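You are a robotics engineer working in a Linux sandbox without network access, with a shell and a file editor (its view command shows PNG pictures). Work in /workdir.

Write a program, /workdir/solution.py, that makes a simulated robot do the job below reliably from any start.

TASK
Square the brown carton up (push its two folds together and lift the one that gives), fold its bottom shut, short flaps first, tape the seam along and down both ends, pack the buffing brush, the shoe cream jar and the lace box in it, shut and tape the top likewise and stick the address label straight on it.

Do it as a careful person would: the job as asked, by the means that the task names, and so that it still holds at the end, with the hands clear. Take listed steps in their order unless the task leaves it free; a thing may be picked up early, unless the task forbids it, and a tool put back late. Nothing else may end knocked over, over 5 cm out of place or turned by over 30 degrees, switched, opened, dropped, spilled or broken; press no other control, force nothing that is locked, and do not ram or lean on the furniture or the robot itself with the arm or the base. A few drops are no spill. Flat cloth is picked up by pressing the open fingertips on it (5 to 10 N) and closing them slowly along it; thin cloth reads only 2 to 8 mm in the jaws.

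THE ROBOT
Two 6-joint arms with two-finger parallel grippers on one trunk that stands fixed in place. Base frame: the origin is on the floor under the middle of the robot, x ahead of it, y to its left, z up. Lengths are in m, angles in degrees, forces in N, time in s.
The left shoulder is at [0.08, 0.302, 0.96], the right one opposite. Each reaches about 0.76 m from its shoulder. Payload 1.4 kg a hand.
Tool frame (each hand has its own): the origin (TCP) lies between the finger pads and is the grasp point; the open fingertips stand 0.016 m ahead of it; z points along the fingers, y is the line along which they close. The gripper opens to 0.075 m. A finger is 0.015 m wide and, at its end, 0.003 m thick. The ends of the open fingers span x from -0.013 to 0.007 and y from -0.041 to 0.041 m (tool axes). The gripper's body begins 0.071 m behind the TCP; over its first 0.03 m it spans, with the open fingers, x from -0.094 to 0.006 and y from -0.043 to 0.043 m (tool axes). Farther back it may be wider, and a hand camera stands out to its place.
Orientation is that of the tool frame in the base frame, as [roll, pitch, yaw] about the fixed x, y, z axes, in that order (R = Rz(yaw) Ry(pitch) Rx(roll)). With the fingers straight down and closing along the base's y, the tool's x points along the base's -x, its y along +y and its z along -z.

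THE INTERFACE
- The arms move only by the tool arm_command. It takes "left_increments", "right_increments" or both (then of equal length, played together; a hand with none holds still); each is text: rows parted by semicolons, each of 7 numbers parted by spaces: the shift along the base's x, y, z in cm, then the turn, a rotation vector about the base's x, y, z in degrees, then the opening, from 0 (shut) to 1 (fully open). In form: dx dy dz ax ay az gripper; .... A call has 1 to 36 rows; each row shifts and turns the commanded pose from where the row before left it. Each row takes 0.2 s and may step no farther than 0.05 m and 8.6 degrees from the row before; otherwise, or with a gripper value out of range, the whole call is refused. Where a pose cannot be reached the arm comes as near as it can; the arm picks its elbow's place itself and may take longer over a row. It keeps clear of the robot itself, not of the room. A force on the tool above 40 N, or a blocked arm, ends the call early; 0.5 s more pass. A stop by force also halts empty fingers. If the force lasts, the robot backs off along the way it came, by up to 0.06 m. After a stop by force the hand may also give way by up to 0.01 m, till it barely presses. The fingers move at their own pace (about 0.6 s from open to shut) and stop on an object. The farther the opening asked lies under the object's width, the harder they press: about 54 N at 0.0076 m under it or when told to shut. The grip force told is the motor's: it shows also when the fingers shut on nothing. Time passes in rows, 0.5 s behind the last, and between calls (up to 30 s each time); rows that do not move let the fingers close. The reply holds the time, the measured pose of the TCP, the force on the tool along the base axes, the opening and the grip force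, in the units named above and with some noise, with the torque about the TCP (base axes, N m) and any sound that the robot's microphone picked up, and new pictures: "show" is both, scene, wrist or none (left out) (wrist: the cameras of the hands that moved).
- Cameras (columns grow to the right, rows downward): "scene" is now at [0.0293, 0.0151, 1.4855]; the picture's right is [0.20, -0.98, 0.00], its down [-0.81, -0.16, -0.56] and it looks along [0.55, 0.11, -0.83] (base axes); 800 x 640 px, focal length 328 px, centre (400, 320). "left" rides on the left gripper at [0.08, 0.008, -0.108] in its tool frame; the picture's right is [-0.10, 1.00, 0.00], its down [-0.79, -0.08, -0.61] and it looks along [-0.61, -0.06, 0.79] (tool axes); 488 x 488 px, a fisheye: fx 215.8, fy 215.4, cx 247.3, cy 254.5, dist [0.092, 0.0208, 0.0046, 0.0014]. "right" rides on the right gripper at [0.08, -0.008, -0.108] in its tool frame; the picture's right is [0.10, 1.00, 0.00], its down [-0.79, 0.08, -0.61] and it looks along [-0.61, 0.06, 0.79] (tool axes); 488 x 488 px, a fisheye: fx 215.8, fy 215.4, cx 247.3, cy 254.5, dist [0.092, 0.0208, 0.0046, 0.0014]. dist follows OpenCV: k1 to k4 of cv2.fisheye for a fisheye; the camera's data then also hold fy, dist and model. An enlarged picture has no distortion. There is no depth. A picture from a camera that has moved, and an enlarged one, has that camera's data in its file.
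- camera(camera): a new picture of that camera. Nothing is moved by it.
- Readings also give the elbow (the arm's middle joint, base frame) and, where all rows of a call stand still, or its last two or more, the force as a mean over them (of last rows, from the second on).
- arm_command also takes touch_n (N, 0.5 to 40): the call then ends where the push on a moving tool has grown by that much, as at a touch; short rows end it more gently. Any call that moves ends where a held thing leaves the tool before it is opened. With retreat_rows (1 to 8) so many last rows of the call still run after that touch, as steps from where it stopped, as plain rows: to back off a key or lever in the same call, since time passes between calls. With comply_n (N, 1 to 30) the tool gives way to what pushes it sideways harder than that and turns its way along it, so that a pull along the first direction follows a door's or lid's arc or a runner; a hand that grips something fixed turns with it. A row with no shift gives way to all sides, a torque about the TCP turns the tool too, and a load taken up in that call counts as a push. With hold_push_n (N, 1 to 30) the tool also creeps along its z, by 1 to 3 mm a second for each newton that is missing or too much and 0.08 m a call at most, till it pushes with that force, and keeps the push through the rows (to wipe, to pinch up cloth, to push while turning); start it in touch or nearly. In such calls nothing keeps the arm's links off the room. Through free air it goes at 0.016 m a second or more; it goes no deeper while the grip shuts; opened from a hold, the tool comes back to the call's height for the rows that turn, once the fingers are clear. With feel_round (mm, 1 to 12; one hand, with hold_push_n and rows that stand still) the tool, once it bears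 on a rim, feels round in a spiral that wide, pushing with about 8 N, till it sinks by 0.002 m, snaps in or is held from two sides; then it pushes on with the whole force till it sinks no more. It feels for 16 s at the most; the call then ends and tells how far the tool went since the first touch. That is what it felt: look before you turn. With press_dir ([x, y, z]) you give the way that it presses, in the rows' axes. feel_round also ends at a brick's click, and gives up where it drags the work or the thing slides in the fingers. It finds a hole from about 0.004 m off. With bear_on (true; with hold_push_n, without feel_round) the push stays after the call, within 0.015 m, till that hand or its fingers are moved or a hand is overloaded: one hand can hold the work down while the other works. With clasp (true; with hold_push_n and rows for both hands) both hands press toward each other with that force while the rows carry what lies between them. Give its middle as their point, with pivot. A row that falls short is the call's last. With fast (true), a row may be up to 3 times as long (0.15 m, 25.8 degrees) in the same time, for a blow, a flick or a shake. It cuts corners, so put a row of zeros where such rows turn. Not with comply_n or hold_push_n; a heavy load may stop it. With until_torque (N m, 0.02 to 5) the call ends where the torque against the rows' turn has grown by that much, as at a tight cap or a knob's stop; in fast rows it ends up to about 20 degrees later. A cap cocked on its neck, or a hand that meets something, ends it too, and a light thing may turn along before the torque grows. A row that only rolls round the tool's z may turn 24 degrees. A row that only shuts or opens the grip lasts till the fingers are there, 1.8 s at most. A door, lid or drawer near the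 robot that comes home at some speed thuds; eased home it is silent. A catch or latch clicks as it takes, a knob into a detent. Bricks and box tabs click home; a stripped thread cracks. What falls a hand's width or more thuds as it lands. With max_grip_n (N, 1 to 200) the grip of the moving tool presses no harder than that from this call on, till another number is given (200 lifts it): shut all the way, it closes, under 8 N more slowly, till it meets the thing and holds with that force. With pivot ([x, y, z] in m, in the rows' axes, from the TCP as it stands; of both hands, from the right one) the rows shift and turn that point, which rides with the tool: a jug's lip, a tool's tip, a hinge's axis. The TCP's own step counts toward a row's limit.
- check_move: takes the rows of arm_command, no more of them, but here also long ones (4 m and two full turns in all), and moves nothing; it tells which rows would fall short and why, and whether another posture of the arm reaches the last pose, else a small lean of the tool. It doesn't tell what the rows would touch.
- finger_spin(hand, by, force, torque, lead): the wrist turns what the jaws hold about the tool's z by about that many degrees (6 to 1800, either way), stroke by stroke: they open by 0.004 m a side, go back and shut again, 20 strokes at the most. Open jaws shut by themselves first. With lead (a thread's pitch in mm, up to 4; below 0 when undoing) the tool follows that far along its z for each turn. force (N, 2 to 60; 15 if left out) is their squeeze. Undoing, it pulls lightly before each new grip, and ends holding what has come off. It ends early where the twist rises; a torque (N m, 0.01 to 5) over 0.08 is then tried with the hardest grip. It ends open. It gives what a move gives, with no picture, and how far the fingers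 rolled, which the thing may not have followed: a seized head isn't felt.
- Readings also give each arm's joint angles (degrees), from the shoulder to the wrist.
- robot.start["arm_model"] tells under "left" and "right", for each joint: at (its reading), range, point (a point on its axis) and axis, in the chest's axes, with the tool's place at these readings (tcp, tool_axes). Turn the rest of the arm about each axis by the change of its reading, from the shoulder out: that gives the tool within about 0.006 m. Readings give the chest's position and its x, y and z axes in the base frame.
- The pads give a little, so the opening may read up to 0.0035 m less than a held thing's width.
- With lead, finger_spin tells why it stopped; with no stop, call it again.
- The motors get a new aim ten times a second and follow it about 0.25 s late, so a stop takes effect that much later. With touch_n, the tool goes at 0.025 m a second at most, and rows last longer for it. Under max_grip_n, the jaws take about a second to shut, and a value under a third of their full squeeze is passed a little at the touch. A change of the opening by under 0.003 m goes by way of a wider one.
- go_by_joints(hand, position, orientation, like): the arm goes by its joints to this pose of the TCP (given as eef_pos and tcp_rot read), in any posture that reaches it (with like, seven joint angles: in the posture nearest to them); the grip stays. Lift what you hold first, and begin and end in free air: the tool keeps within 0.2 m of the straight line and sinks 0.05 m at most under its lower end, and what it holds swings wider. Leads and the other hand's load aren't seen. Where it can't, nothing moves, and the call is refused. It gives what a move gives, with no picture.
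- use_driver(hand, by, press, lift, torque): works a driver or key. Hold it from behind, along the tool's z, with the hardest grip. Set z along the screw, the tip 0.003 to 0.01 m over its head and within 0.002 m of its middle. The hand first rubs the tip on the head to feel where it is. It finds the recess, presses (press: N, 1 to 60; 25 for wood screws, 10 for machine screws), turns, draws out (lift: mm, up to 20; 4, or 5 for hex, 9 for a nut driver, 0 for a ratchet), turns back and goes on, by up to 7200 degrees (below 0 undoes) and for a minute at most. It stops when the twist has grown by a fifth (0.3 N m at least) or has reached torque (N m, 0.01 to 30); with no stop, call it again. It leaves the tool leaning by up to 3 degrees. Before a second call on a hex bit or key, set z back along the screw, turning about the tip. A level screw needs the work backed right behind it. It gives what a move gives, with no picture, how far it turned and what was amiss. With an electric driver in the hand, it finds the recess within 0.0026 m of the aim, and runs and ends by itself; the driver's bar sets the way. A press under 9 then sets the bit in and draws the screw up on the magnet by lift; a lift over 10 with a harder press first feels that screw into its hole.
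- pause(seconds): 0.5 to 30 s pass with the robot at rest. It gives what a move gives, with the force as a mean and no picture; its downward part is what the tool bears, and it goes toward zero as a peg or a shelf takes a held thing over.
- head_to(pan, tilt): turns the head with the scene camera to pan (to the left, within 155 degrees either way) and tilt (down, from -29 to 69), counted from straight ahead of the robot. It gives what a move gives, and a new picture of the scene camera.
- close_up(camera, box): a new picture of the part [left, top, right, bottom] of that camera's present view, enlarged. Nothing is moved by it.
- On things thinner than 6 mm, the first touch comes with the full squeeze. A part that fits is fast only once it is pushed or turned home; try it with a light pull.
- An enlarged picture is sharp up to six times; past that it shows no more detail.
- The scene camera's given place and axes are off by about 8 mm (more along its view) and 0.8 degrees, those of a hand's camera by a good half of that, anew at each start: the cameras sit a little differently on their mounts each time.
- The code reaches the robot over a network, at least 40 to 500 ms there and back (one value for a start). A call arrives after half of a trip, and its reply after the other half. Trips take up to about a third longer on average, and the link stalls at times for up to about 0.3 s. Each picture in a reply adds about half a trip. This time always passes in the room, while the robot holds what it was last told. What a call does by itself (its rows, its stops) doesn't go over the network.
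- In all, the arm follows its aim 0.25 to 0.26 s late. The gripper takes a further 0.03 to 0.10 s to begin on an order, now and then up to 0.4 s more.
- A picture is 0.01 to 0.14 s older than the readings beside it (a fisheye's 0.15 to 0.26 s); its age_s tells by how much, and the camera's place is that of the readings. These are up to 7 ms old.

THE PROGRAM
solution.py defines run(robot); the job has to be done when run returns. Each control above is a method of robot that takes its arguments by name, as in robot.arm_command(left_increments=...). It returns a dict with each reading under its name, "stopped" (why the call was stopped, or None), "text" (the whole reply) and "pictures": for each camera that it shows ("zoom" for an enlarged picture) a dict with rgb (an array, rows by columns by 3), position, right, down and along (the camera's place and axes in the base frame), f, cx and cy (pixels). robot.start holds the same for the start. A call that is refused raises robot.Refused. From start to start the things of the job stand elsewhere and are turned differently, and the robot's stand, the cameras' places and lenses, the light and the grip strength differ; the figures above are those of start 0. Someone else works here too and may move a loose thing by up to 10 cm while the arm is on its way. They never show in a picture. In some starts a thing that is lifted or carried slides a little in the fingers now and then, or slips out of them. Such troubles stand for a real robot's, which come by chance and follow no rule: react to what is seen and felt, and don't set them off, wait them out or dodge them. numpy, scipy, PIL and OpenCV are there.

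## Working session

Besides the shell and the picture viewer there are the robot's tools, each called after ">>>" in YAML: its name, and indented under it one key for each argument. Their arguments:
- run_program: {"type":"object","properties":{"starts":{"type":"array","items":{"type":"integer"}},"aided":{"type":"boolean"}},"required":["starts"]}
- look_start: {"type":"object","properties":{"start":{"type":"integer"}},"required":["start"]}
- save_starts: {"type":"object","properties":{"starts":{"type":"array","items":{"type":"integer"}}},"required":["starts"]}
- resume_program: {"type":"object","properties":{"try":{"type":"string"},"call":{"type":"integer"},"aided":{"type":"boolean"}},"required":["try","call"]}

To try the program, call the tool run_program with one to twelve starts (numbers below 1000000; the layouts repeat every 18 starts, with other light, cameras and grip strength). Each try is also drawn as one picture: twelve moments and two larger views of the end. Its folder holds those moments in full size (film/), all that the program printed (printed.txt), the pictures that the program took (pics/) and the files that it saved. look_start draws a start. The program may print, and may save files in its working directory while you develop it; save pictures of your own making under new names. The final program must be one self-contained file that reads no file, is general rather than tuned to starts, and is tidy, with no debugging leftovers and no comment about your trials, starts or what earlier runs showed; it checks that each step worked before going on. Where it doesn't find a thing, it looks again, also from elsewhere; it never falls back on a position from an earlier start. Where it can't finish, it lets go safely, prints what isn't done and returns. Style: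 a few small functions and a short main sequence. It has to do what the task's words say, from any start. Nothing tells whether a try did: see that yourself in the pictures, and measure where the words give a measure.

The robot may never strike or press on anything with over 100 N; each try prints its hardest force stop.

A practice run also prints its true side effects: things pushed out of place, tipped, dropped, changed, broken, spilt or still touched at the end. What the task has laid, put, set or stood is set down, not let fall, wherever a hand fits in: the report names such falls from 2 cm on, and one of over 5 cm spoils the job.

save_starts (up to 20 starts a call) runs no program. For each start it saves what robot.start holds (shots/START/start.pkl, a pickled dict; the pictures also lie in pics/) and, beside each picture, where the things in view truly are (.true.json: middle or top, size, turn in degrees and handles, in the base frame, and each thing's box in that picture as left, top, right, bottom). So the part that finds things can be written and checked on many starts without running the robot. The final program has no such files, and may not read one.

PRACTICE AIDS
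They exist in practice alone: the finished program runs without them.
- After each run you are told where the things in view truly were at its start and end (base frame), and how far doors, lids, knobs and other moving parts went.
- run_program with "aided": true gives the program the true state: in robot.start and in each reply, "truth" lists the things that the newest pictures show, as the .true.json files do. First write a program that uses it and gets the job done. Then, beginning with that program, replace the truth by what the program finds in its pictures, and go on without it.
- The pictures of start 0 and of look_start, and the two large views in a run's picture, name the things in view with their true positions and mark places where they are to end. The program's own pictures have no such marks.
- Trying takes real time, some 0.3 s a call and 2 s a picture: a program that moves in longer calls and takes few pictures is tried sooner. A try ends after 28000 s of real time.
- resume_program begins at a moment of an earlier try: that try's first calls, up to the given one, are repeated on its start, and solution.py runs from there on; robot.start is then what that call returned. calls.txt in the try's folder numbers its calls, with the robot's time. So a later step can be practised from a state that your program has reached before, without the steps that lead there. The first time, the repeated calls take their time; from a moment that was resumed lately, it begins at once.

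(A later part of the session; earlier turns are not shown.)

```bash
cd /workdir; ls; ls dev; ls runs | tail -5; cat dev/lib.py; cat dev/mk.sh
```

```text
__pycache__
dev
pics
runs
shots
solution.py
start0
v
arms.py
ba0.py
ba1.py
ba2.py
cal.py
chk.py
fl.py
geo.py
gun.py
hand.py
kin0.py
lay.py
lay2.py
lf.py
lib.py
lib_old.py
mk.sh
mont.py
rect.py
sq.py
st.py
ta.py
tp.py
057_start14
058_start14
059_start14
060_start14
061_start14
import numpy as np, cv2
from scipy.spatial.transform import Rotation as Rot
np.set_printoptions(precision=4,suppress=True,linewidth=170)
A=lambda *v: np.array(v if len(v)>1 else v[0],float)
X,Y,Z=np.eye(3)
TABLE=0.74
SIDE={'left':1,'right':-1}
LIM=np.array([[-148,173],[-88,118],[2,175],[-88,88],[2,178],[-118,118.]])
def unit(v):
    v=np.array(v,float); return v/np.linalg.norm(v)
def rot(axis,deg): return Rot.from_rotvec(unit(axis)*np.radians(deg)).as_matrix()
def frame(z,x=None,y=None):
    z=unit(z)
    if x is None: x=np.cross(y,z)
    x=unit(x-z*np.dot(x,z)); return np.column_stack([x,np.cross(z,x),z])
DOWN=frame(-Z,-X)
def ik(hand,p,R):
    s=SIDE[hand]
    w=p-0.1663*R[:,2]-0.044*R[:,0]-A(0.06,0.3*s,0.96)
    az=np.arctan2(w[1],w[0]); e=A(np.cos(az),np.sin(az),0); n=np.cross(Z,e)
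    z=R[:,2]; pitch=np.arctan2(-z[2],z@e); yaw=np.arcsin(np.clip(z@n,-1,1))
    r=w@e-0.02-0.074*np.cos(pitch); h=w[2]+0.074*np.sin(pitch)
    a,b=0.264,np.hypot(0.245,0.06); d=np.hypot(r,h)
    c=(d*d-a*a-b*b)/(2*a*b)
    if abs(c)>1: return None
    bend=np.arccos(c)
    j2=np.arctan2(r,h)-np.arctan2(b*np.sin(bend),a+b*np.cos(bend))
    j4=bend+np.arctan2(0.06,0.245)
    j5=pitch-j2-(j4-np.pi/2)
    down=-(np.sin(pitch)*e+np.cos(pitch)*Z)
    roll=np.arctan2(np.cross(down,R[:,0])@z,down@R[:,0])
    return np.degrees([-s*az,j2,j4,j5,np.pi/2+s*yaw,-s*roll])
def margin(hand,p,R):
    q=ik(hand,p,R)
    if q is None: return -99
    m=np.minimum(q-LIM[:,0],LIM[:,1]-q); m[2]=min(q[2]-22,175-q[2])
    return m.min()
def fk(hand,q):
    s=SIDE[hand]; j1,j2,j4,j5,j6,j7=np.radians(q)
    e=A(np.cos(j1),-s*np.sin(j1),0); n=np.cross(Z,e); up=lambda t: np.sin(t)*e+np.cos(t)*Z
    ahead=up(j2+j4+j5); yaw=s*(j6-np.pi/2)
    w=A(0.06,0.3*s,0.96)+0.02*e+0.264*up(j2)+0.245*up(j2+j4)+0.06*up(j2+j4-np.pi/2)+0.074*ahead
    z=np.cos(yaw)*ahead+np.sin(yaw)*n; x=rot(z,-s*q[5])@up(j2+j4+j5+np.pi/2)
    return w+0.1663*z+0.044*x,frame(z,x)
def jac(hand,q,at=None):
    """6x6 per radian, for the point 'at' in the tool frame"""
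    at=np.zeros(3) if at is None else at
    p,R=fk(hand,q); J=[]
    for d in np.eye(6)*0.01:
        p1,R1=fk(hand,q+d); J.append(np.r_[p1+R1@at-p-R@at,np.radians(ang(R1,R))]/np.radians(0.01))
    return np.array(J).T
def pose_of(r,h): return A(r[h+'_eef_pos']),Rot.from_euler('xyz',r[h+'_tcp_rot'],degrees=True).as_matrix()
def ang(R1,R2): return np.degrees(Rot.from_matrix(R1@R2.T).as_rotvec())
STIFF=A(80,80,80,10,10,10); FRICTION=A(0.25,0.55,0.6,0.45,0.4,0.33)
TIP=A(-0.003,0,0.016)
def turn(R0,R1,t): return Rot.from_rotvec(np.radians(ang(R1,R0))*t).as_matrix()@R0
def to(p=None,R=None,grip=None,push=None,at=None,finger=None):
    return {k:v for k,v in dict(p=p,R=R,grip=grip,push=push,at=at,finger=finger).items() if v is not None}
FLEX=A(0,0.05,0.05,0.6,1.3,1.3)
CAL={k:np.zeros(15) for k in('scene','left','right')}
class Arm:
    def __init__(s,hand,r):
        s.hand=hand; s.at=np.zeros(3); s.finger=0; s.load=None; s.over=False; s.bend=np.zeros(6)
        s.grip=0 if r[hand+'_grip_force']>5 else min(1,r[hand+'_finger_gap']/0.075)
        s.read(r); s.rest()
    def read(s,r):
        s.told=pose_of(r,s.hand); q=ik(s.hand,*s.told); s.joints=np.delete(r[s.hand+'_joint angles'],2) if q is None else q
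        s.qm=s.joints+CAL[s.hand][6:12]+s.bend; s.tcp,s.Rm=s.pose(s.qm); s.force=A(r[s.hand+'_ft_force']); s.gap=r[s.hand+'_finger_gap']
    def pose(s,q): p,R=fk(s.hand,q); return p+CAL[s.hand][12:],R
    def solve(s,tcp,R): return ik(s.hand,tcp-CAL[s.hand][12:],R)
    def rest(s):
        s.cmd=s.told; s.R=s.Rm; s.p=s.now(); s.push=np.zeros(3); s.bias=np.zeros(6); s.way=np.zeros(6); s.q=s.qm
    def point(s): return s.at+Y*s.finger*0.0375*s.grip
    def now(s): return s.tcp+s.Rm@s.point()
    def lag(s): return s.p-s.now()
    def use(s,at=None,finger=None):
        old=s.point()
        if at is not None: s.at=A(at); s.finger=0
        if finger is not None: s.finger=finger
        s.p=s.p+s.R@(s.point()-old)
    def row(s):
        q=s.solve(s.p-s.R@s.point(),s.R)
        if q is None: raise RuntimeError('%s out of reach %s'%(s.hand,s.p))
        s.way=np.where(abs(q-s.q)>0.03,np.sign(q-s.q),s.way); s.q=q
        tau=jac(s.hand,q,s.point())[:3].T@s.push if s.push.any() else np.zeros(6)
        if s.load is not None: tau=tau+jac(s.hand,q,s.load[1])[2]*s.load[0]
        s.bend=-FLEX*tau; qc=q-CAL[s.hand][6:12]-s.bend+s.bias+s.way*FRICTION+np.degrees(tau/STIFF)
        over=np.maximum(LIM[:,0]-qc,qc-LIM[:,1])
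        if over.max()>0 and not s.over: print('!! limit',s.hand,qc.round(),s.p)
        s.over=over.max()>0
        return (*fk(s.hand,np.clip(qc,LIM[:,0]+0.3,LIM[:,1]-0.3)),s.grip)
class Bot:
    def __init__(s,robot):
        s.robot=robot; s.r=robot.start; s.truth={}
        if 'left_eef_pos' not in s.r: s.r=robot.pause(seconds=0.5)
        s.arm={h:Arm(h,s.r) for h in SIDE}; s.L,s.R=s.arm['left'],s.arm['right']; s.note(robot.start)
    def note(s,r):
        for t in r.get('truth',[]) or []: s.truth[t['name'].replace('brown carton ','')]=t
    def go(s,left=None,right=None,v=0.2,w=40,**kw):
        paths={h:([p] if isinstance(p,dict) else p) for h,p in (('left',left),('right',right)) if p is not None}
        rows={h:[] for h in paths}
        for i in range(max(map(len,paths.values()))):
            legs={}; n=1
            for h,path in paths.items():
                a=s.arm[h]; wp=path[i] if i<len(path) else {}
                a.use(wp.get('at'),wp.get('finger'))
                old=dict(p=a.p,R=a.R,grip=a.grip,push=a.push); new={k:wp.get(k,x) for k,x in old.items()}; new['push']=new['push']*np.ones(3)
                legs[h]=old,new
                n=max(n,np.linalg.norm(new['p']-old['p'])/(0.2*v),np.linalg.norm(ang(new['R'],old['R']))/(0.2*w),np.linalg.norm(new['push']-old['push'])/3,abs(new['grip']-old['grip'])*6*abs(a.finger))
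            n=int(np.ceil(n-1e-6))
            for t in np.arange(1,n+1)/n:
                for h,(old,new) in legs.items():
                    a=s.arm[h]; a.R=turn(old['R'],new['R'],t)
                    a.p,a.grip,a.push=(old[k]+(new[k]-old[k])*t for k in('p','grip','push'))
                    rows[h].append(a.row())
        return s.send(rows,**kw)
    def send(s,rows,**kw):
        text={h:[] for h in rows}
        for poses in zip(*rows.values()):
            steps={h:np.r_[100*(p-s.arm[h].cmd[0]),ang(R,s.arm[h].cmd[1])] for h,(p,R,g) in zip(rows,poses)}
            n=int(max(max(np.linalg.norm(d[:3])/4.9,np.linalg.norm(d[3:])/8.5) for d in steps.values()))+1
            for h,(p,R,g) in zip(rows,poses):
                text[h]+=[' '.join('%.4f'%x for x in (*steps[h]/n,g))]*n; s.arm[h].cmd=(p,R)
        for i in range(0,len(next(iter(text.values()))),36):
            s.r=s.robot.arm_command(**{h+'_increments':';'.join(t[i:i+36]) for h,t in text.items()},**kw)
            for a in s.arm.values(): a.read(s.r)
            extra=[l for l in s.r['text'].split('\n') if not l.startswith(('t:','left_','right_','chest','head pan','left joints','right joints','stops so far'))]
            if extra: print('   >> t%.0f'%s.r['t'],str(extra)[:330])
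            if s.r['stopped'] or 'out of reach' in s.r['text']:
                for a in s.arm.values(): a.rest()
                return False
        return True
    def settle(s,*hands,tol=0.0012,n=3):
        for _ in range(n):
            rows={}
            for h in hands:
                a=s.arm[h]
                if np.linalg.norm(a.lag())>tol:
                    e=a.q-a.qm; flip=(abs(e)>0.12)&(e*a.way<0)
                    a.bias=a.bias+0.8*e+np.where(flip,0.6*a.way*FRICTION,0); a.way=np.where(flip,-a.way,a.way); rows[h]=[a.row()]
            if not rows: break
            s.send(rows)
    def rep(s,tag='',hands=SIDE):
        print('%-7s t%.0f'%(tag,s.r['t']),' | '.join('%s %s lag %s %s F %s'%(h[0],s.arm[h].now().round(3),(s.arm[h].lag()*1e3).round(1),ang(s.arm[h].R,s.arm[h].Rm).round(),s.arm[h].force.round()) for h in hands))
    def cam(s,c='scene'):
        r=s.robot.camera(camera=c); s.note(r); s.last=r['pictures'][c]; return s.last
    def zoom(s,c,P,half,pic=None):
        pic=pic or s.cam(c); u,v=project(pic,P); H,W=pic['rgb'].shape[:2]; hv=half*H/W
        u=np.clip(u,half,W-half); v=np.clip(v,hv,H-hv)
        r=s.robot.close_up(camera=c,box=[int(u-half),int(v-hv),int(u+half),int(v+hv)]); s.note(r); return r['pictures']['zoom']
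    def carton(s,tag='',look=True):
        s.truth={k:t for k,t in s.truth.items() if 'now' not in t and k!='brown carton'}
        if look: s.cam()
        T=s.truth; c=T.get('brown carton',{})
        print(tag,'C',c.get('centre'),c.get('yaw'),c.get('tilt'),' '.join('%s:%.0f'%(''.join(w[0] for w in k.replace('back','K').replace(' flap','').split()),t['now']) for k,t in sorted(T.items()) if 'now' in t and (abs(t['now'])>1 or 'wall' in k)))
def project(pic,P):
    d=np.asarray(P,float)-pic['position']; x,y,z=d@pic['right'],d@pic['down'],d@pic['along']
    if 'dist' in pic:
        r=np.hypot(x,y)+1e-12; t=np.arctan2(r,z); k=pic['dist']; td=t*(1+k[0]*t**2+k[1]*t**4+k[2]*t**6+k[3]*t**8)
        return np.stack([pic['cx']+pic['f']*td*x/r,pic['cy']+pic['fy']*td*y/r],-1)
    return np.stack([pic['cx']+pic['f']*x/z,pic['cy']+pic['f']*y/z],-1)


def flat_frame(b):
    b.cam('scene'); w=b.truth['back wall']; a=-A(w['axis']); a[2]=0; a=unit(a); l=np.cross(Z,a); r=A(w['pivot']); r[2]=TABLE
    return r+l*0.37,r,a,l
def shift_thing(b,h,name,xy):
    t=b.truth[name]; c=A(t['centre']); yaw=(t['yaw']+90)%180-90
    p=A(c[0],c[1],TABLE+0.006); q=A(*xy,p[2])
    b.go(**{h:[to(p+Z*0.1,rot(Z,yaw)@DOWN,1,at=TIP),to(p+Z*0.04),to(p)]}); b.go(**{h:to(grip=0)})
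    b.go(**{h:[to(p+Z*0.08),to(q+Z*0.08,DOWN),to(q)]}); b.go(**{h:to(grip=1)}); b.go(**{h:to(q+Z*0.12)})
def resync(b):
    for h,a in b.arm.items():
        b.r=b.robot.go_by_joints(hand=h,position=[float(x) for x in a.told[0]],orientation=[float(x) for x in b.r[h+'_tcp_rot']])
        p,R=a.told; a.read(b.r); a.rest(); a.cmd=(p,R)
def park(b,**kw): b.go(to(A(0.3,0.33,0.97),DOWN,1,at=(0,0,0),push=0),to(A(0.3,-0.33,0.97),DOWN,1,at=(0,0,0),push=0),**kw)
def box_frame(b):
    """centre, long axis (to the left), axis (bottom to top) from the truth"""
    b.carton('box'); T=b.truth
    ws=[k for k in('back wall','left wall','right wall','front wall') if k in T]
    t=T['brown carton inside'] if 'brown carton inside' in T else None
    print({k:(T[k]['centre'],T[k].get('axis')) for k in ws},T.get('inside'))
def travel(b,h,p,R,grip=None,rate=9,**kw):
    a=b.arm[h]; q0,q1=a.q,a.solve(p-R@a.point(),R); rows=[]
    if grip is not None: a.grip=grip
    n=int(abs(q1-q0).max()/rate)+1
    for t in np.arange(1,n+1)/n:
        tcp,a.R=a.pose(q0+(q1-q0)*t); a.p=tcp+a.R@a.point(); rows.append(a.row())
    return b.send({h:rows},**kw)
CAL14=dict(scene=A([0.0011, 0.0007, -0.0094, -0.5238, 0.4463, -1.1016]),left=A([-0.0001, 0.005, 0.0024, 0.1415, -0.1581, -0.0679, 0.0552, 0.5086, 0.279, 2.9422, 1.1947, -6.0476, 0.0155, -0.0066, 0.0021]),right=A([-0.004, -0.0029, 0.0042, -0.154, 0.1618, -0.2078, -0.0222, 1.0205, 0.0302, -2.6403, -0.7302, 2.1214, -0.0075, -0.007, 0.0095]))
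#!/bin/bash
# builds solution.py from the library and an experiment read from stdin
cat /workdir/dev/lib.py - > /workdir/solution.py; python3 -m py_compile /workdir/solution.py
```

```bash
cd /workdir; cat dev/lf.py; cat dev/gun.py; cat dev/ta.py
```

```text
def aim(az,el,roll=0): return rot(Z,az)@rot(Y,el)@rot(X,roll)@frame(X,-Z)
def stand_pose(b,tag='look'):
    b.carton(tag); t=b.truth['inside']
    return A(*t['top'][:2],b.truth['brown carton']['centre'][2]+0.0505),(b.truth['brown carton']['yaw']+180)%180-90
def pinch(c,yaw,s,th=0,out=0,grip=None,push=0,k=1):
    F=rot(Z,yaw); Q=rot(Y,-s*th); R=F@Q@aim(-90*k,47)
    return to(c+F@(X*s*0.0765+Q@A(0,0.068*k,0.058))-R[:,2]*out,R,grip,push=-Z*push if np.isscalar(push) else push,at=(0,0,0))
def on_flap(c,yaw,s,th,r,l,off=0):
    return c+rot(Z,yaw)@(X*s*0.0765+rot(Y,-s*th)@A(s*(0.004+off),l,r))
def on_short(c,yaw,s,th,N=0,V=0,off=0,r=0.052):
    F=rot(Z,yaw); o=F@Y*s; t=np.radians(th); e=np.cos(t)*Z-o*np.sin(t); n=o*np.cos(t)+Z*np.sin(t)
    return to(c-Z*0.004+o*0.1117+e*r+n*(0.005+off),F@aim(-s*90,np.interp(th,(0,60,120),(35,55,72))),0,at=TIP,push=-n*N-Z*V)
def crease(b,h,force=5.5):
    c,yaw=stand_pose(b); F=rot(Z,yaw); s=SIDE[h]; o=F@Y*s; g='right' if s>0 else 'left'
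    def step(th,N=0,V=0,off=0):
        return {h:on_short(c,yaw,s,th,N,V,off),g:to(c-Z*0.03-o*(0.1157+off),F@aim(s*90,35),0,at=TIP,push=o*N*max(np.cos(np.radians(th)),0))}
    def go(*steps,**kw): b.go(**{k:[s[k] for s in steps] for k in SIDE},**kw)
    go(step(0,off=0.04),step(0,off=0.012),w=70); b.settle('left','right',n=1)
    go(step(0),step(5,force,2),step(15,force,2),step(30,3,2.5),step(45,2,2),step(60,1,2),step(75,0,2),step(90,0,2),step(100,0,2),v=0.05)
    go(*[step(t) for t in(90,70,50)],step(30,off=0.04),v=0.12); b.carton('free')
def deep(b,h):
    c,yaw=stand_pose(b); F=rot(Z,yaw); s=SIDE[h]; o=F@Y*s; H=c-Z*0.004+o*0.1117; g='right' if s>0 else 'left'
    def step(th,N=0,off=0,r=0.052): return {h:on_short(c,yaw,s,th,N,0,off,r),g:pinch(c,yaw,-1,push=o*N*np.cos(np.radians(th))-Z*2,k=-s)}
    def go(*steps,**kw): b.go(**{k:[s[k] for s in steps] for k in SIDE},**kw)
    b.go(**{h:[step(30,off=0.04)[h],step(45,off=0.01)[h]],g:[pinch(c,yaw,-1,0,0.06,0.45,k=-s),pinch(c,yaw,-1,k=-s)]},w=70); b.settle('left','right',n=1); b.go(**{g:to(grip=0)}); b.rep('by')
    go(step(60,1),step(75,2),step(90,2),step(105,2),step(120,2),step(132,2,r=0.055),step(141,3,r=0.057),v=0.05)
    b.robot.pause(seconds=25); c1,y1=stand_pose(b,'most')
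    d=(c1-Z*0.004+rot(Z,y1)@Y*s*0.1117-b.arm[h].now()); print('   d %.0f h %.0f'%(d@o*1e3,d[2]*1e3),(c1-c).round(3),b.arm[h].force.round())
    go(*[step(t) for t in(130,110,90,60)],step(40,off=0.04),v=0.12); b.go(**{g:to(grip=0.45,push=0)}); 
    if h=='left': b.go(**{g:pinch(c,yaw,-1,0,0.06,k=-s)})
def longs(b,xy,yaw):
    c0,yaw0=stand_pose(b); c=A(*xy,c0[2]); F=rot(Z,yaw); L,R=b.L,b.R
    b.go(pinch(c0,yaw0,-1),to(A(0.35,-0.33,1.0),aim(20,60),0,at=TIP),w=70); b.settle('left',n=1); b.go(to(grip=0)); b.rep('pinch',['left'])
    b.go([pinch(c0+(c-c0)*t,yaw0+(yaw-yaw0)*t,-1) for t in(0.33,0.66,1)],v=0.08,w=20); b.settle('left',n=1)
    b.go(pinch(c,yaw,-1,push=3)); stand_pose(b)
    for th in(15,30,42): b.go(pinch(c,yaw,-1,th,push=7),w=20); b.carton('roll%d'%th)
    b.go(pinch(c,yaw,-1,21),w=30); b.go(to(grip=0.4)); b.go(pinch(c,yaw,-1,21,0.06),v=0.1); b.carton('let go')
    c,yaw=stand_pose(b); F=rot(Z,yaw)
    def press(th,N=0,off=0,back=0): return to(on_flap(c,yaw,-1,th,0.058,-0.08-back,off),F@aim(0,55),0,at=TIP,push=F@rot(Y,th)@X*N)
    b.go([pinch(c,yaw,1,0,0.06),pinch(c,yaw,1)],[press(15,0,0.04,0.08),press(15,0,0.012)],w=70); b.settle('left','right',n=1); b.go(to(grip=0))
    need=lambda th: np.interp(th,(18,45,60,90),(0,5,6.3,8)); TH=(30,45,60,75,90)
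    b.go([to(push=-F@X*0.7*need(t)*np.cos(np.radians(t))) for t in TH],[press(t,need(t)) for t in TH]+[press(90,11)],v=0.05); b.carton('near'); b.rep()
    for th in(15,30,42): b.go(pinch(c,yaw,1,th,push=4),w=20); b.carton('roll%d'%th)
    b.go(pinch(c,yaw,1,21),w=30); b.go(to(grip=0.4)); b.go(pinch(c,yaw,1,21,0.06),v=0.1); b.carton('let go')
    c,yaw=stand_pose(b); F=rot(Z,yaw); T=F@aim(-90,52); f=1 if T[:,1]@F@X>0 else -1
    def hook(th,N=0,off=0,l=0.045): return to(on_flap(c,yaw,1,th,0.06,l,off),T,0.44,at=TIP,finger=f,push=-F@rot(Y,-th)@X*N)
    b.go([hook(15,0,0.012,0.15),hook(15,0,0.012)],w=70); b.settle('left',n=1); b.rep('by')
    for th in TH: b.go(hook(th,need(th)),v=0.05); print('   hook',th,(F.T@(L.now()-c)*1e3).round(),(F.T@L.lag()*1e3).round()); b.carton('   ')
    b.go(to(at=TIP,push=-Z*16)); b.carton('held'); b.rep()
    b.go(right=[press(90),press(90,0,0.08),to(A(0.35,-0.33,1.0),DOWN,1,at=(0,0,0))],w=70); b.carton('alone'); b.rep(); b.zoom('scene',c,90,b.last)
ROLLER=A(0.1415,-0.0505,0.003); GRIP=A(-0.047,-0.018,-0.002); GUN_COM=A(0.02,0,0)
def gun_pose(b):
    t=b.truth['red tape gun']; print('gun',t['centre'],t['yaw'],t['tilt']); return A(t['centre']),rot(Z,t['yaw'])
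def grip_frame(flip,tilt):
    g=np.radians(tilt); return frame(A(np.sin(g),0,-np.cos(g)),X*flip)
def gun_R(u,h):
    h=np.radians(h); gx=-(np.cos(h)*u+np.sin(h)*Z); gz=np.cross(Z,u); return np.column_stack([gx,np.cross(gz,gx),gz])
def take_gun(b,flip,tilt,weight=3):
    b.cam(); c,G=gun_pose(b); K=grip_frame(flip,tilt); p=c+G@GRIP; R=b.R
    print('margin',margin('right',p,G@K),margin('right',p+Z*0.07,G@K))
    b.go(right=[to(p+Z*0.07,G@K,0.8,at=(0,0,0)),to(p+Z*0.04)],w=70); b.settle('right',n=1); b.go(right=to(p),v=0.06); b.settle('right',n=1); b.rep('at',['right'])
    b.go(right=to(grip=0)); print('gap',R.gap,b.r['right_grip_force'],b.robot.pause(seconds=0.6)['right_ft_force'])
    R.load=(weight,K.T@(GUN_COM-GRIP)); return p,G,K
def lay_gun(b,p,G,K):
    b.go(right=[to(p+Z*0.04,G@K,at=(0,0,0)),to(p+Z*0.015)],v=0.1); b.settle('right',n=1); b.rep('over',['right']); b.cam(); gun_pose(b)
    b.R.load=None; b.go(right=to(p),v=0.04); b.rep('laid',['right']); b.go(right=to(grip=0.8)); b.go(right=to(p+Z*0.08),v=0.1)
def fetch_gun(b,u):
    travel(b,'right',A(0.42,-0.43,0.93),DOWN,0.8)
    p,G,K=take_gun(b,1,10,4); b.go(right=to(p+Z*0.08),v=0.05)
    b.go(right=[to(A(0.42,-0.40,0.90),rot(Z,-140)@K),to(A(0.47,-0.30,1.07),gun_R(u,90)@K)]); b.R.use(K.T@(ROLLER-GRIP)); return K
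LOG=[]
def gun_truth(b,K,fix=False):
    b.cam(); t=b.truth['red tape gun']; G=b.R.Rm@K.T; mine=b.R.tcp-G@GRIP; hd=A(t['handles'][0])-t['centre']
    LOG.append((b.R.joints.tolist(),b.R.push.tolist(),b.R.at.tolist(),t))
    w=np.cross(unit(G@A(-0.097,-0.018,0)),unit(hd)); roller=A(t['centre'])+Rot.from_rotvec(w).as_matrix()@G@ROLLER
    if fix: b.R.use(b.R.Rm.T@(roller-b.R.tcp))
    return roller
def stiffness(a): J=jac(a.hand,a.q,a.point())[:3]; return np.linalg.inv(J@np.diag(1/STIFF)@J.T)
def felt(a):
    J=jac(a.hand,a.q,a.point())[:3]; tau=np.radians(a.q-a.qm)*STIFF; W=1/np.sqrt(STIFF)
    return a.push+np.linalg.lstsq(J.T*W[:,None],tau*W,rcond=None)[0]
def tape(b,c,yaw):
    F=rot(Z,yaw); u=F@Y; K=fetch_gun(b,u); R=b.R; state=dict(T=0.,side=0.)
    def at(l,h,e,push=0): return to(c+u*l+Z*h,gun_R(u,e)@K,push=push)
    def show(tag,zoom=True):
        b.carton(tag)
        if zoom: b.zoom('scene',R.now(),75,b.last)
    def step(l,h,e,way,N,tries=2):
        w=np.radians(way); t=np.cos(w)*u+np.sin(w)*Z; n=np.cos(w)*Z-np.sin(w)*u
        for _ in range(tries):
            b.go(right=at(l,h,e,t*state['T']+F@X*state['side']-n*N),v=0.04); err=R.lag(); k=stiffness(R)@(err-n*(n@err))
            state['T']=np.clip(state['T']+0.5*k@t,0,2); state['side']=np.clip(state['side']+0.5*k@F@X,-3,3)
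            if np.linalg.norm(err-n*(n@err))<0.005: break
        print('   l %4.0f h %3.0f at'%(l*1e3,h*1e3),(F.T@(R.now()-c)*1e3).round(),'true',(F.T@(gun_truth(b,K)-c)*1e3).round(),'T %.1f side %.1f'%(state['T'],state['side']),'felt',(F.T@felt(R)).round(1),'C',(F.T@(A(b.truth['inside']['top'])-c)*1e3).round() if 'inside' in b.truth else '')
        if np.linalg.norm(R.lag())>0.022: show('lost'); raise SystemExit
    b.go(right=at(-0.15,-0.04,88)); b.settle('right'); gun_truth(b,K,True); b.go(right=at(-0.145,-0.045,88)); b.settle('right')
    b.go(right=[at(-0.1256,-0.045,88),at(-0.1256,-0.045,88,u*3)],v=0.03)
    for h in(-0.045,-0.025,-0.008): step(-0.1256,h,88,90,3.5,2)
    step(-0.1256,0.004,88,90,0,1); state.update(T=0,side=0); step(-0.122,0.018,88,45,0,1); step(-0.096,0.019,88,0,0,2); step(-0.095,0.015,88,0,3,1)
    for l in(-0.08,-0.06,-0.04): step(l,0.016,88,0,6)
    show('top')
    b.go(to(push=0),v=0.05); T=F@aim(-140,30); spot=c+F@A(0.055,0.02,0.004)
    b.go([to(b.L.p+Z*0.02+u*0.03),to(spot+Z*0.02-T[:,2]*0.06,T,0,at=TIP)],w=60); show('left off',False)
    for l,e in((-0.01,85),(0.02,75),(0.05,62),(0.075,52),(0.095,46)): step(l,0.016,e,0,6)
    b.go([to(spot+Z*0.012),to(spot),to(push=-Z*11)],v=0.06); b.rep('hold')
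    show('end')
    step(0.105,0.015,46,0,2,1); step(0.108,0.016,46,0,0,1); step(0.12,0.015,46,-30,0,1); step(0.128,0.004,46,-60,0,2); step(0.1256,-0.01,46,-90,0.5,2)
    for h in(-0.012,-0.03,-0.05): step(0.1256,h,46,-90,3,2)
    show('down'); step(0.1256,-0.05,46,-90,0,1)
    for l,e in((0.128,55),(0.135,62),(0.15,62),(0.17,62),(0.19,62)): step(l,-0.05,e,-90,0,1)
    b.go(right=at(0.19,0.05,62),v=0.08); b.go([to(push=0),to(spot+Z*0.03-T[:,2]*0.08)]); b.go(right=[at(0,0.07,80),at(-0.2,0.08,88)]); b.go(to(c+u*0.25+F@X*0.04,F@aim(-100,25),1,at=(0,0,0))); b.carton('away'); b.zoom('scene',c,75,b.last)
    b.zoom('left',c+u*0.11-Z*0.03,100)
```

```bash
cd /workdir; cat dev/sq.py; cat dev/tp.py; cat dev/cal.py
```

```text
def crack(b,hR=0.0088,force=24,dx=-0.01):
    L,R=b.L,b.R; fl,fr,a,l=flat_frame(b); fl=fl+a*dx; fr=fr+a*dx
    RL,RR=rot(a,-38)@frame(-Z,-a),rot(a,20)@frame(-Z,-a)
    pl,pr=fl+l*0.009,fr-l*0.012
    b.go([to(pl+Z*0.09,RL,1,at=TIP,finger=1),to(pl+Z*0.025)],[to(pr+Z*0.09,RR,1,at=TIP,finger=-1),to(pr+Z*0.02)]); b.settle('left','right',n=1)
    b.go(to(pl-Z*0.005),to(pr-Z*0.012),v=0.04)
    z0=R.now()[2]; pl=L.now()
    b.go(to(pl,push=-Z*6),to(A(*pr[:2],z0+hR)),v=0.05); b.settle('right',tol=0.0008)
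    b.go(right=to(R.p+l*0.045),v=0.03)
    b.go(to(L.now(),push=-Z*6-l*(force-6)),to(R.now(),push=l*force))
    s0=np.linalg.norm(L.now()-R.now())
    b.go(right=to(R.now()+Z*0.045+l*0.006),v=0.03)
    shrink=s0-np.linalg.norm(L.now()-R.now()); b.carton('shrink %.1f'%(shrink*1e3))
    return a,l,z0
def swing(b,a,l,z0,end=145):
    L,R=b.L,b.R; t=R.now(); th0=np.arcsin((t[2]-z0-0.0037)/0.15); O=t+0.15*(np.cos(th0)*l-np.sin(th0)*Z)
    def arc(th,inward,along):
        th=np.radians(th); e=-np.cos(th)*l+np.sin(th)*Z; tan=np.sin(th)*l+np.cos(th)*Z
        return to(O+0.15*e,push=-e*inward+tan*along)
    b.go(to(push=-Z*6-l*8),arc(27,14,3),v=0.05)
    b.go(to(grip=0))
    b.go([to(push=-Z*6-l*4)],[arc(40,8,3),arc(55,6,3),arc(70,4,3),arc(80,3,3),arc(90,2,2)],v=0.06); b.carton('90'); b.rep()
    b.go(right=to(R.p-Z*0.024,push=l*1.5-Z*4),v=0.04); b.carton('top'); b.rep(); b.zoom('scene',O+Z*0.07+l*0.1,130,b.last)
    b.go(to(L.now()+l*0.03+Z*0.04,push=0),v=0.08); b.go(to(L.p+Z*0.15+l*0.08)); b.carton('left off')
    top=R.now()
    def over(th,slide=0): th=np.radians(th); return to(top+0.15*(-np.cos(th)*l+(np.sin(th)-1)*Z)-l*slide,push=-Z*3)
    b.go(right=[over(105),over(120)],v=0.06); b.carton('120'); b.rep()
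    b.go(right=[over(130,0.025),over(end,0.06)],v=0.06); b.carton('end'); b.rep(); b.zoom('scene',O+Z*0.07+l*0.1,130,b.last)
    b.go(right=[over(130,0.06),over(115,0.06),over(100,0.06)],v=0.06); b.carton('back'); b.rep()
    b.go(right=to(R.p+Z*0.06-l*0.03,push=0),v=0.06); b.carton('free')
    return O
HALF_L,HALF_W,REACH,SHUT=0.1136,0.0785,0.127,0.055
def box_R(yaw,k): return rot(Z,yaw)@rot(Y,90*k)
def rest_height(R,shut): return TABLE+abs(R[2,2])*HALF_W+max(R[2,0]*(SHUT if shut else REACH),-R[2,0]*REACH)
def tip(b,xy0,yaw0,k,xy1,yaw1,shut=False,turn=1,force=10,spot=(0.01,0,0)):
    def pose(h,t,style,lift=0,out=0,push=0):
        s=SIDE[h]; yaw=yaw0+(yaw1-yaw0)*t; R=box_R(yaw,k+turn*t); phi,iota=style
        C=A(*(A(xy0)+(A(xy1)-A(xy0))*t),rest_height(R,shut)+lift)
        T=box_R(yaw,phi/90+turn*t)@frame(rot(Z,-s*iota)@X,y=-s*Z)
        return to(C+R@(A(spot)+Y*s*(HALF_L+out)),T,0.85,push=-s*R[:,1]*push,at=TIP)
    marks=[(0,0,0.03),(0,0,0),(0.4,0.018,0),(0.7,0.018,0),(1,0.018,0),(1,0,0.03)]
    def score(h,style): return min(margin(h,w['p']-w['R']@TIP,w['R']) for w in (pose(h,m[0],style,*m[1:]) for m in marks))
    style={h:max(((p,i) for p in range(15,60 if turn else 95,5) for i in(35,45,55,65)),key=lambda s:score(h,s)) for h in SIDE}
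    print(style,[round(score(h,style[h])) for h in SIDE])
    def go(*steps,**kw): b.go(*[[pose(h,t,style[h],*rest) for t,*rest in steps] for h in SIDE],**kw)
    go((0,0.07,0.05),(0,0,0.025),w=60); b.settle('left','right',n=1); b.rep('beside')
    go((0,0,0),v=0.04); go((0,0,0,force)); b.rep('clasp')
    go(*[(t,0.018,0,force) for t in np.linspace(0,1,10)],v=0.1,w=30); b.carton('turned'); b.rep()
    go((1,-0.003,0,force),v=0.04); b.carton('down'); b.rep()
    go((1,0,0),(1,0,0.03),v=0.06)
    b.go(*[to(a.p+Z*0.04+(SIDE[h]*Y-X)*0.05,turn_toward(a.R)) for h,a in b.arm.items()]); b.carton('free')
def turn_toward(R): return turn(R,frame(A(0.5,0,-1),-X),0.5)
from scipy.optimize import least_squares
def axes(pic): return np.column_stack([pic['right'],pic['down'],pic['along']])
def bearings(pic,uv):
    x=(uv[...,0]+0.5-pic['cx'])/pic['f']; y=(uv[...,1]+0.5-pic['cy'])/pic.get('fy',pic['f']); r=np.hypot(x,y)+1e-9; t=np.arctan(r)
    if 'dist' in pic:
        t=np.linspace(0,1.4,400); t=np.interp(r,t*np.polyval([*pic['dist'][::-1],1],t*t),t)
    return np.stack([np.sin(t)*x/r,np.sin(t)*y/r,np.cos(t)],-1)
def features(pic):
    g=cv2.cvtColor(pic['rgb'],cv2.COLOR_RGB2GRAY); mask=None
    if 'dist' in pic:
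        mask=cv2.circle(np.zeros_like(g),(247,254),262,255,-1); cv2.fillPoly(mask,[np.array([(170,205),(200,205),(205,345),(300,345),(300,205),(340,205),(430,300),(430,488),(70,488),(70,300)])],0)
    kp,d=cv2.SIFT_create(1500,contrastThreshold=0.015,enable_precise_upscale=True).detectAndCompute(g,mask)
    return bearings(pic,np.array([k.pt for k in kp])),np.sqrt(d/d.sum(1,keepdims=True))
def ray_miss(t,b1,b2):
    n1,n2=np.cross(t,b1),np.cross(t,b2)
    return (n1*b2).sum(-1)/np.sqrt((n1**2).sum(-1)+(n2**2).sum(-1)+1e-12)
def matches(views):
    F=[features(pic) for _,_,pic in views]; out=[]
    for i,(name,_,P) in enumerate(views):
        for j,(_,_,Q) in enumerate(views[:i]):
            S=F[i][1]@F[j][1].T; k=S.argmax(1); rows=np.arange(len(k)); best=S[rows,k]; mutual=S.argmax(0)[k]==rows
            S[rows,k]=0; ok=mutual&(1-best<0.64*(1-S.max(1))); b1,b2=F[i][0][ok],F[j][0][k[ok]]
            near=abs(ray_miss(Q['position']-P['position'],b1@axes(P).T,b2@axes(Q).T))<0.2; b1,b2=b1[near],b2[near]
            if name=='scene' or len(b1)<12: continue
            _,good=cv2.findEssentialMat(b1[:,:2]/b1[:,2:],b2[:,:2]/b2[:,2:],np.eye(3),cv2.RANSAC,0.999,0.006)
            if good is not None and good.sum()>=12: out+=[(i,j,*u,*v) for u,v,g in zip(b1,b2,good) if g]
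    return np.array(out)
def true_camera(cal,name,q,pic):
    x=cal[name]; p,R=A(pic['position']),axes(pic)
    if name!='scene':
        p0,R0=fk(name,q); p1,R1=fk(name,q+x[6:12]); p,R=p1+x[12:]+R1@R0.T@(p-p0),R1@R0.T@R
    return p+R@x[:3],R@Rot.from_rotvec(x[3:6],degrees=True).as_matrix()
def solve_cal(views,M):
    I,J=M[:,:2].astype(int).T
    spread=np.r_[[0.008]*3,[0.8]*3,np.tile([0.004]*3+[0.4]*3+[0.5,0.5,0.5,3,3,4]+[0.012,0.012,0.006],2)]
    def named(x): return dict(zip(('scene','left','right'),np.split(x*spread,[6,21])))
    def miss(x):
        P,R=map(np.array,zip(*(true_camera(named(x),*v) for v in views)))
        return ray_miss(P[J]-P[I],np.einsum('nij,nj->ni',R[I],M[:,2:5]),np.einsum('nij,nj->ni',R[J],M[:,5:]))
    x=np.zeros(36)
    for s in(0.05,0.015,0.005,0.0025):
        def cost(x): r=miss(x)/s; return np.r_[0.5*np.sign(r)*np.sqrt(np.log1p(r*r)),x]
        x=least_squares(cost,x,max_nfev=10,ftol=1e-4).x
    return named(x),abs(miss(x))
```

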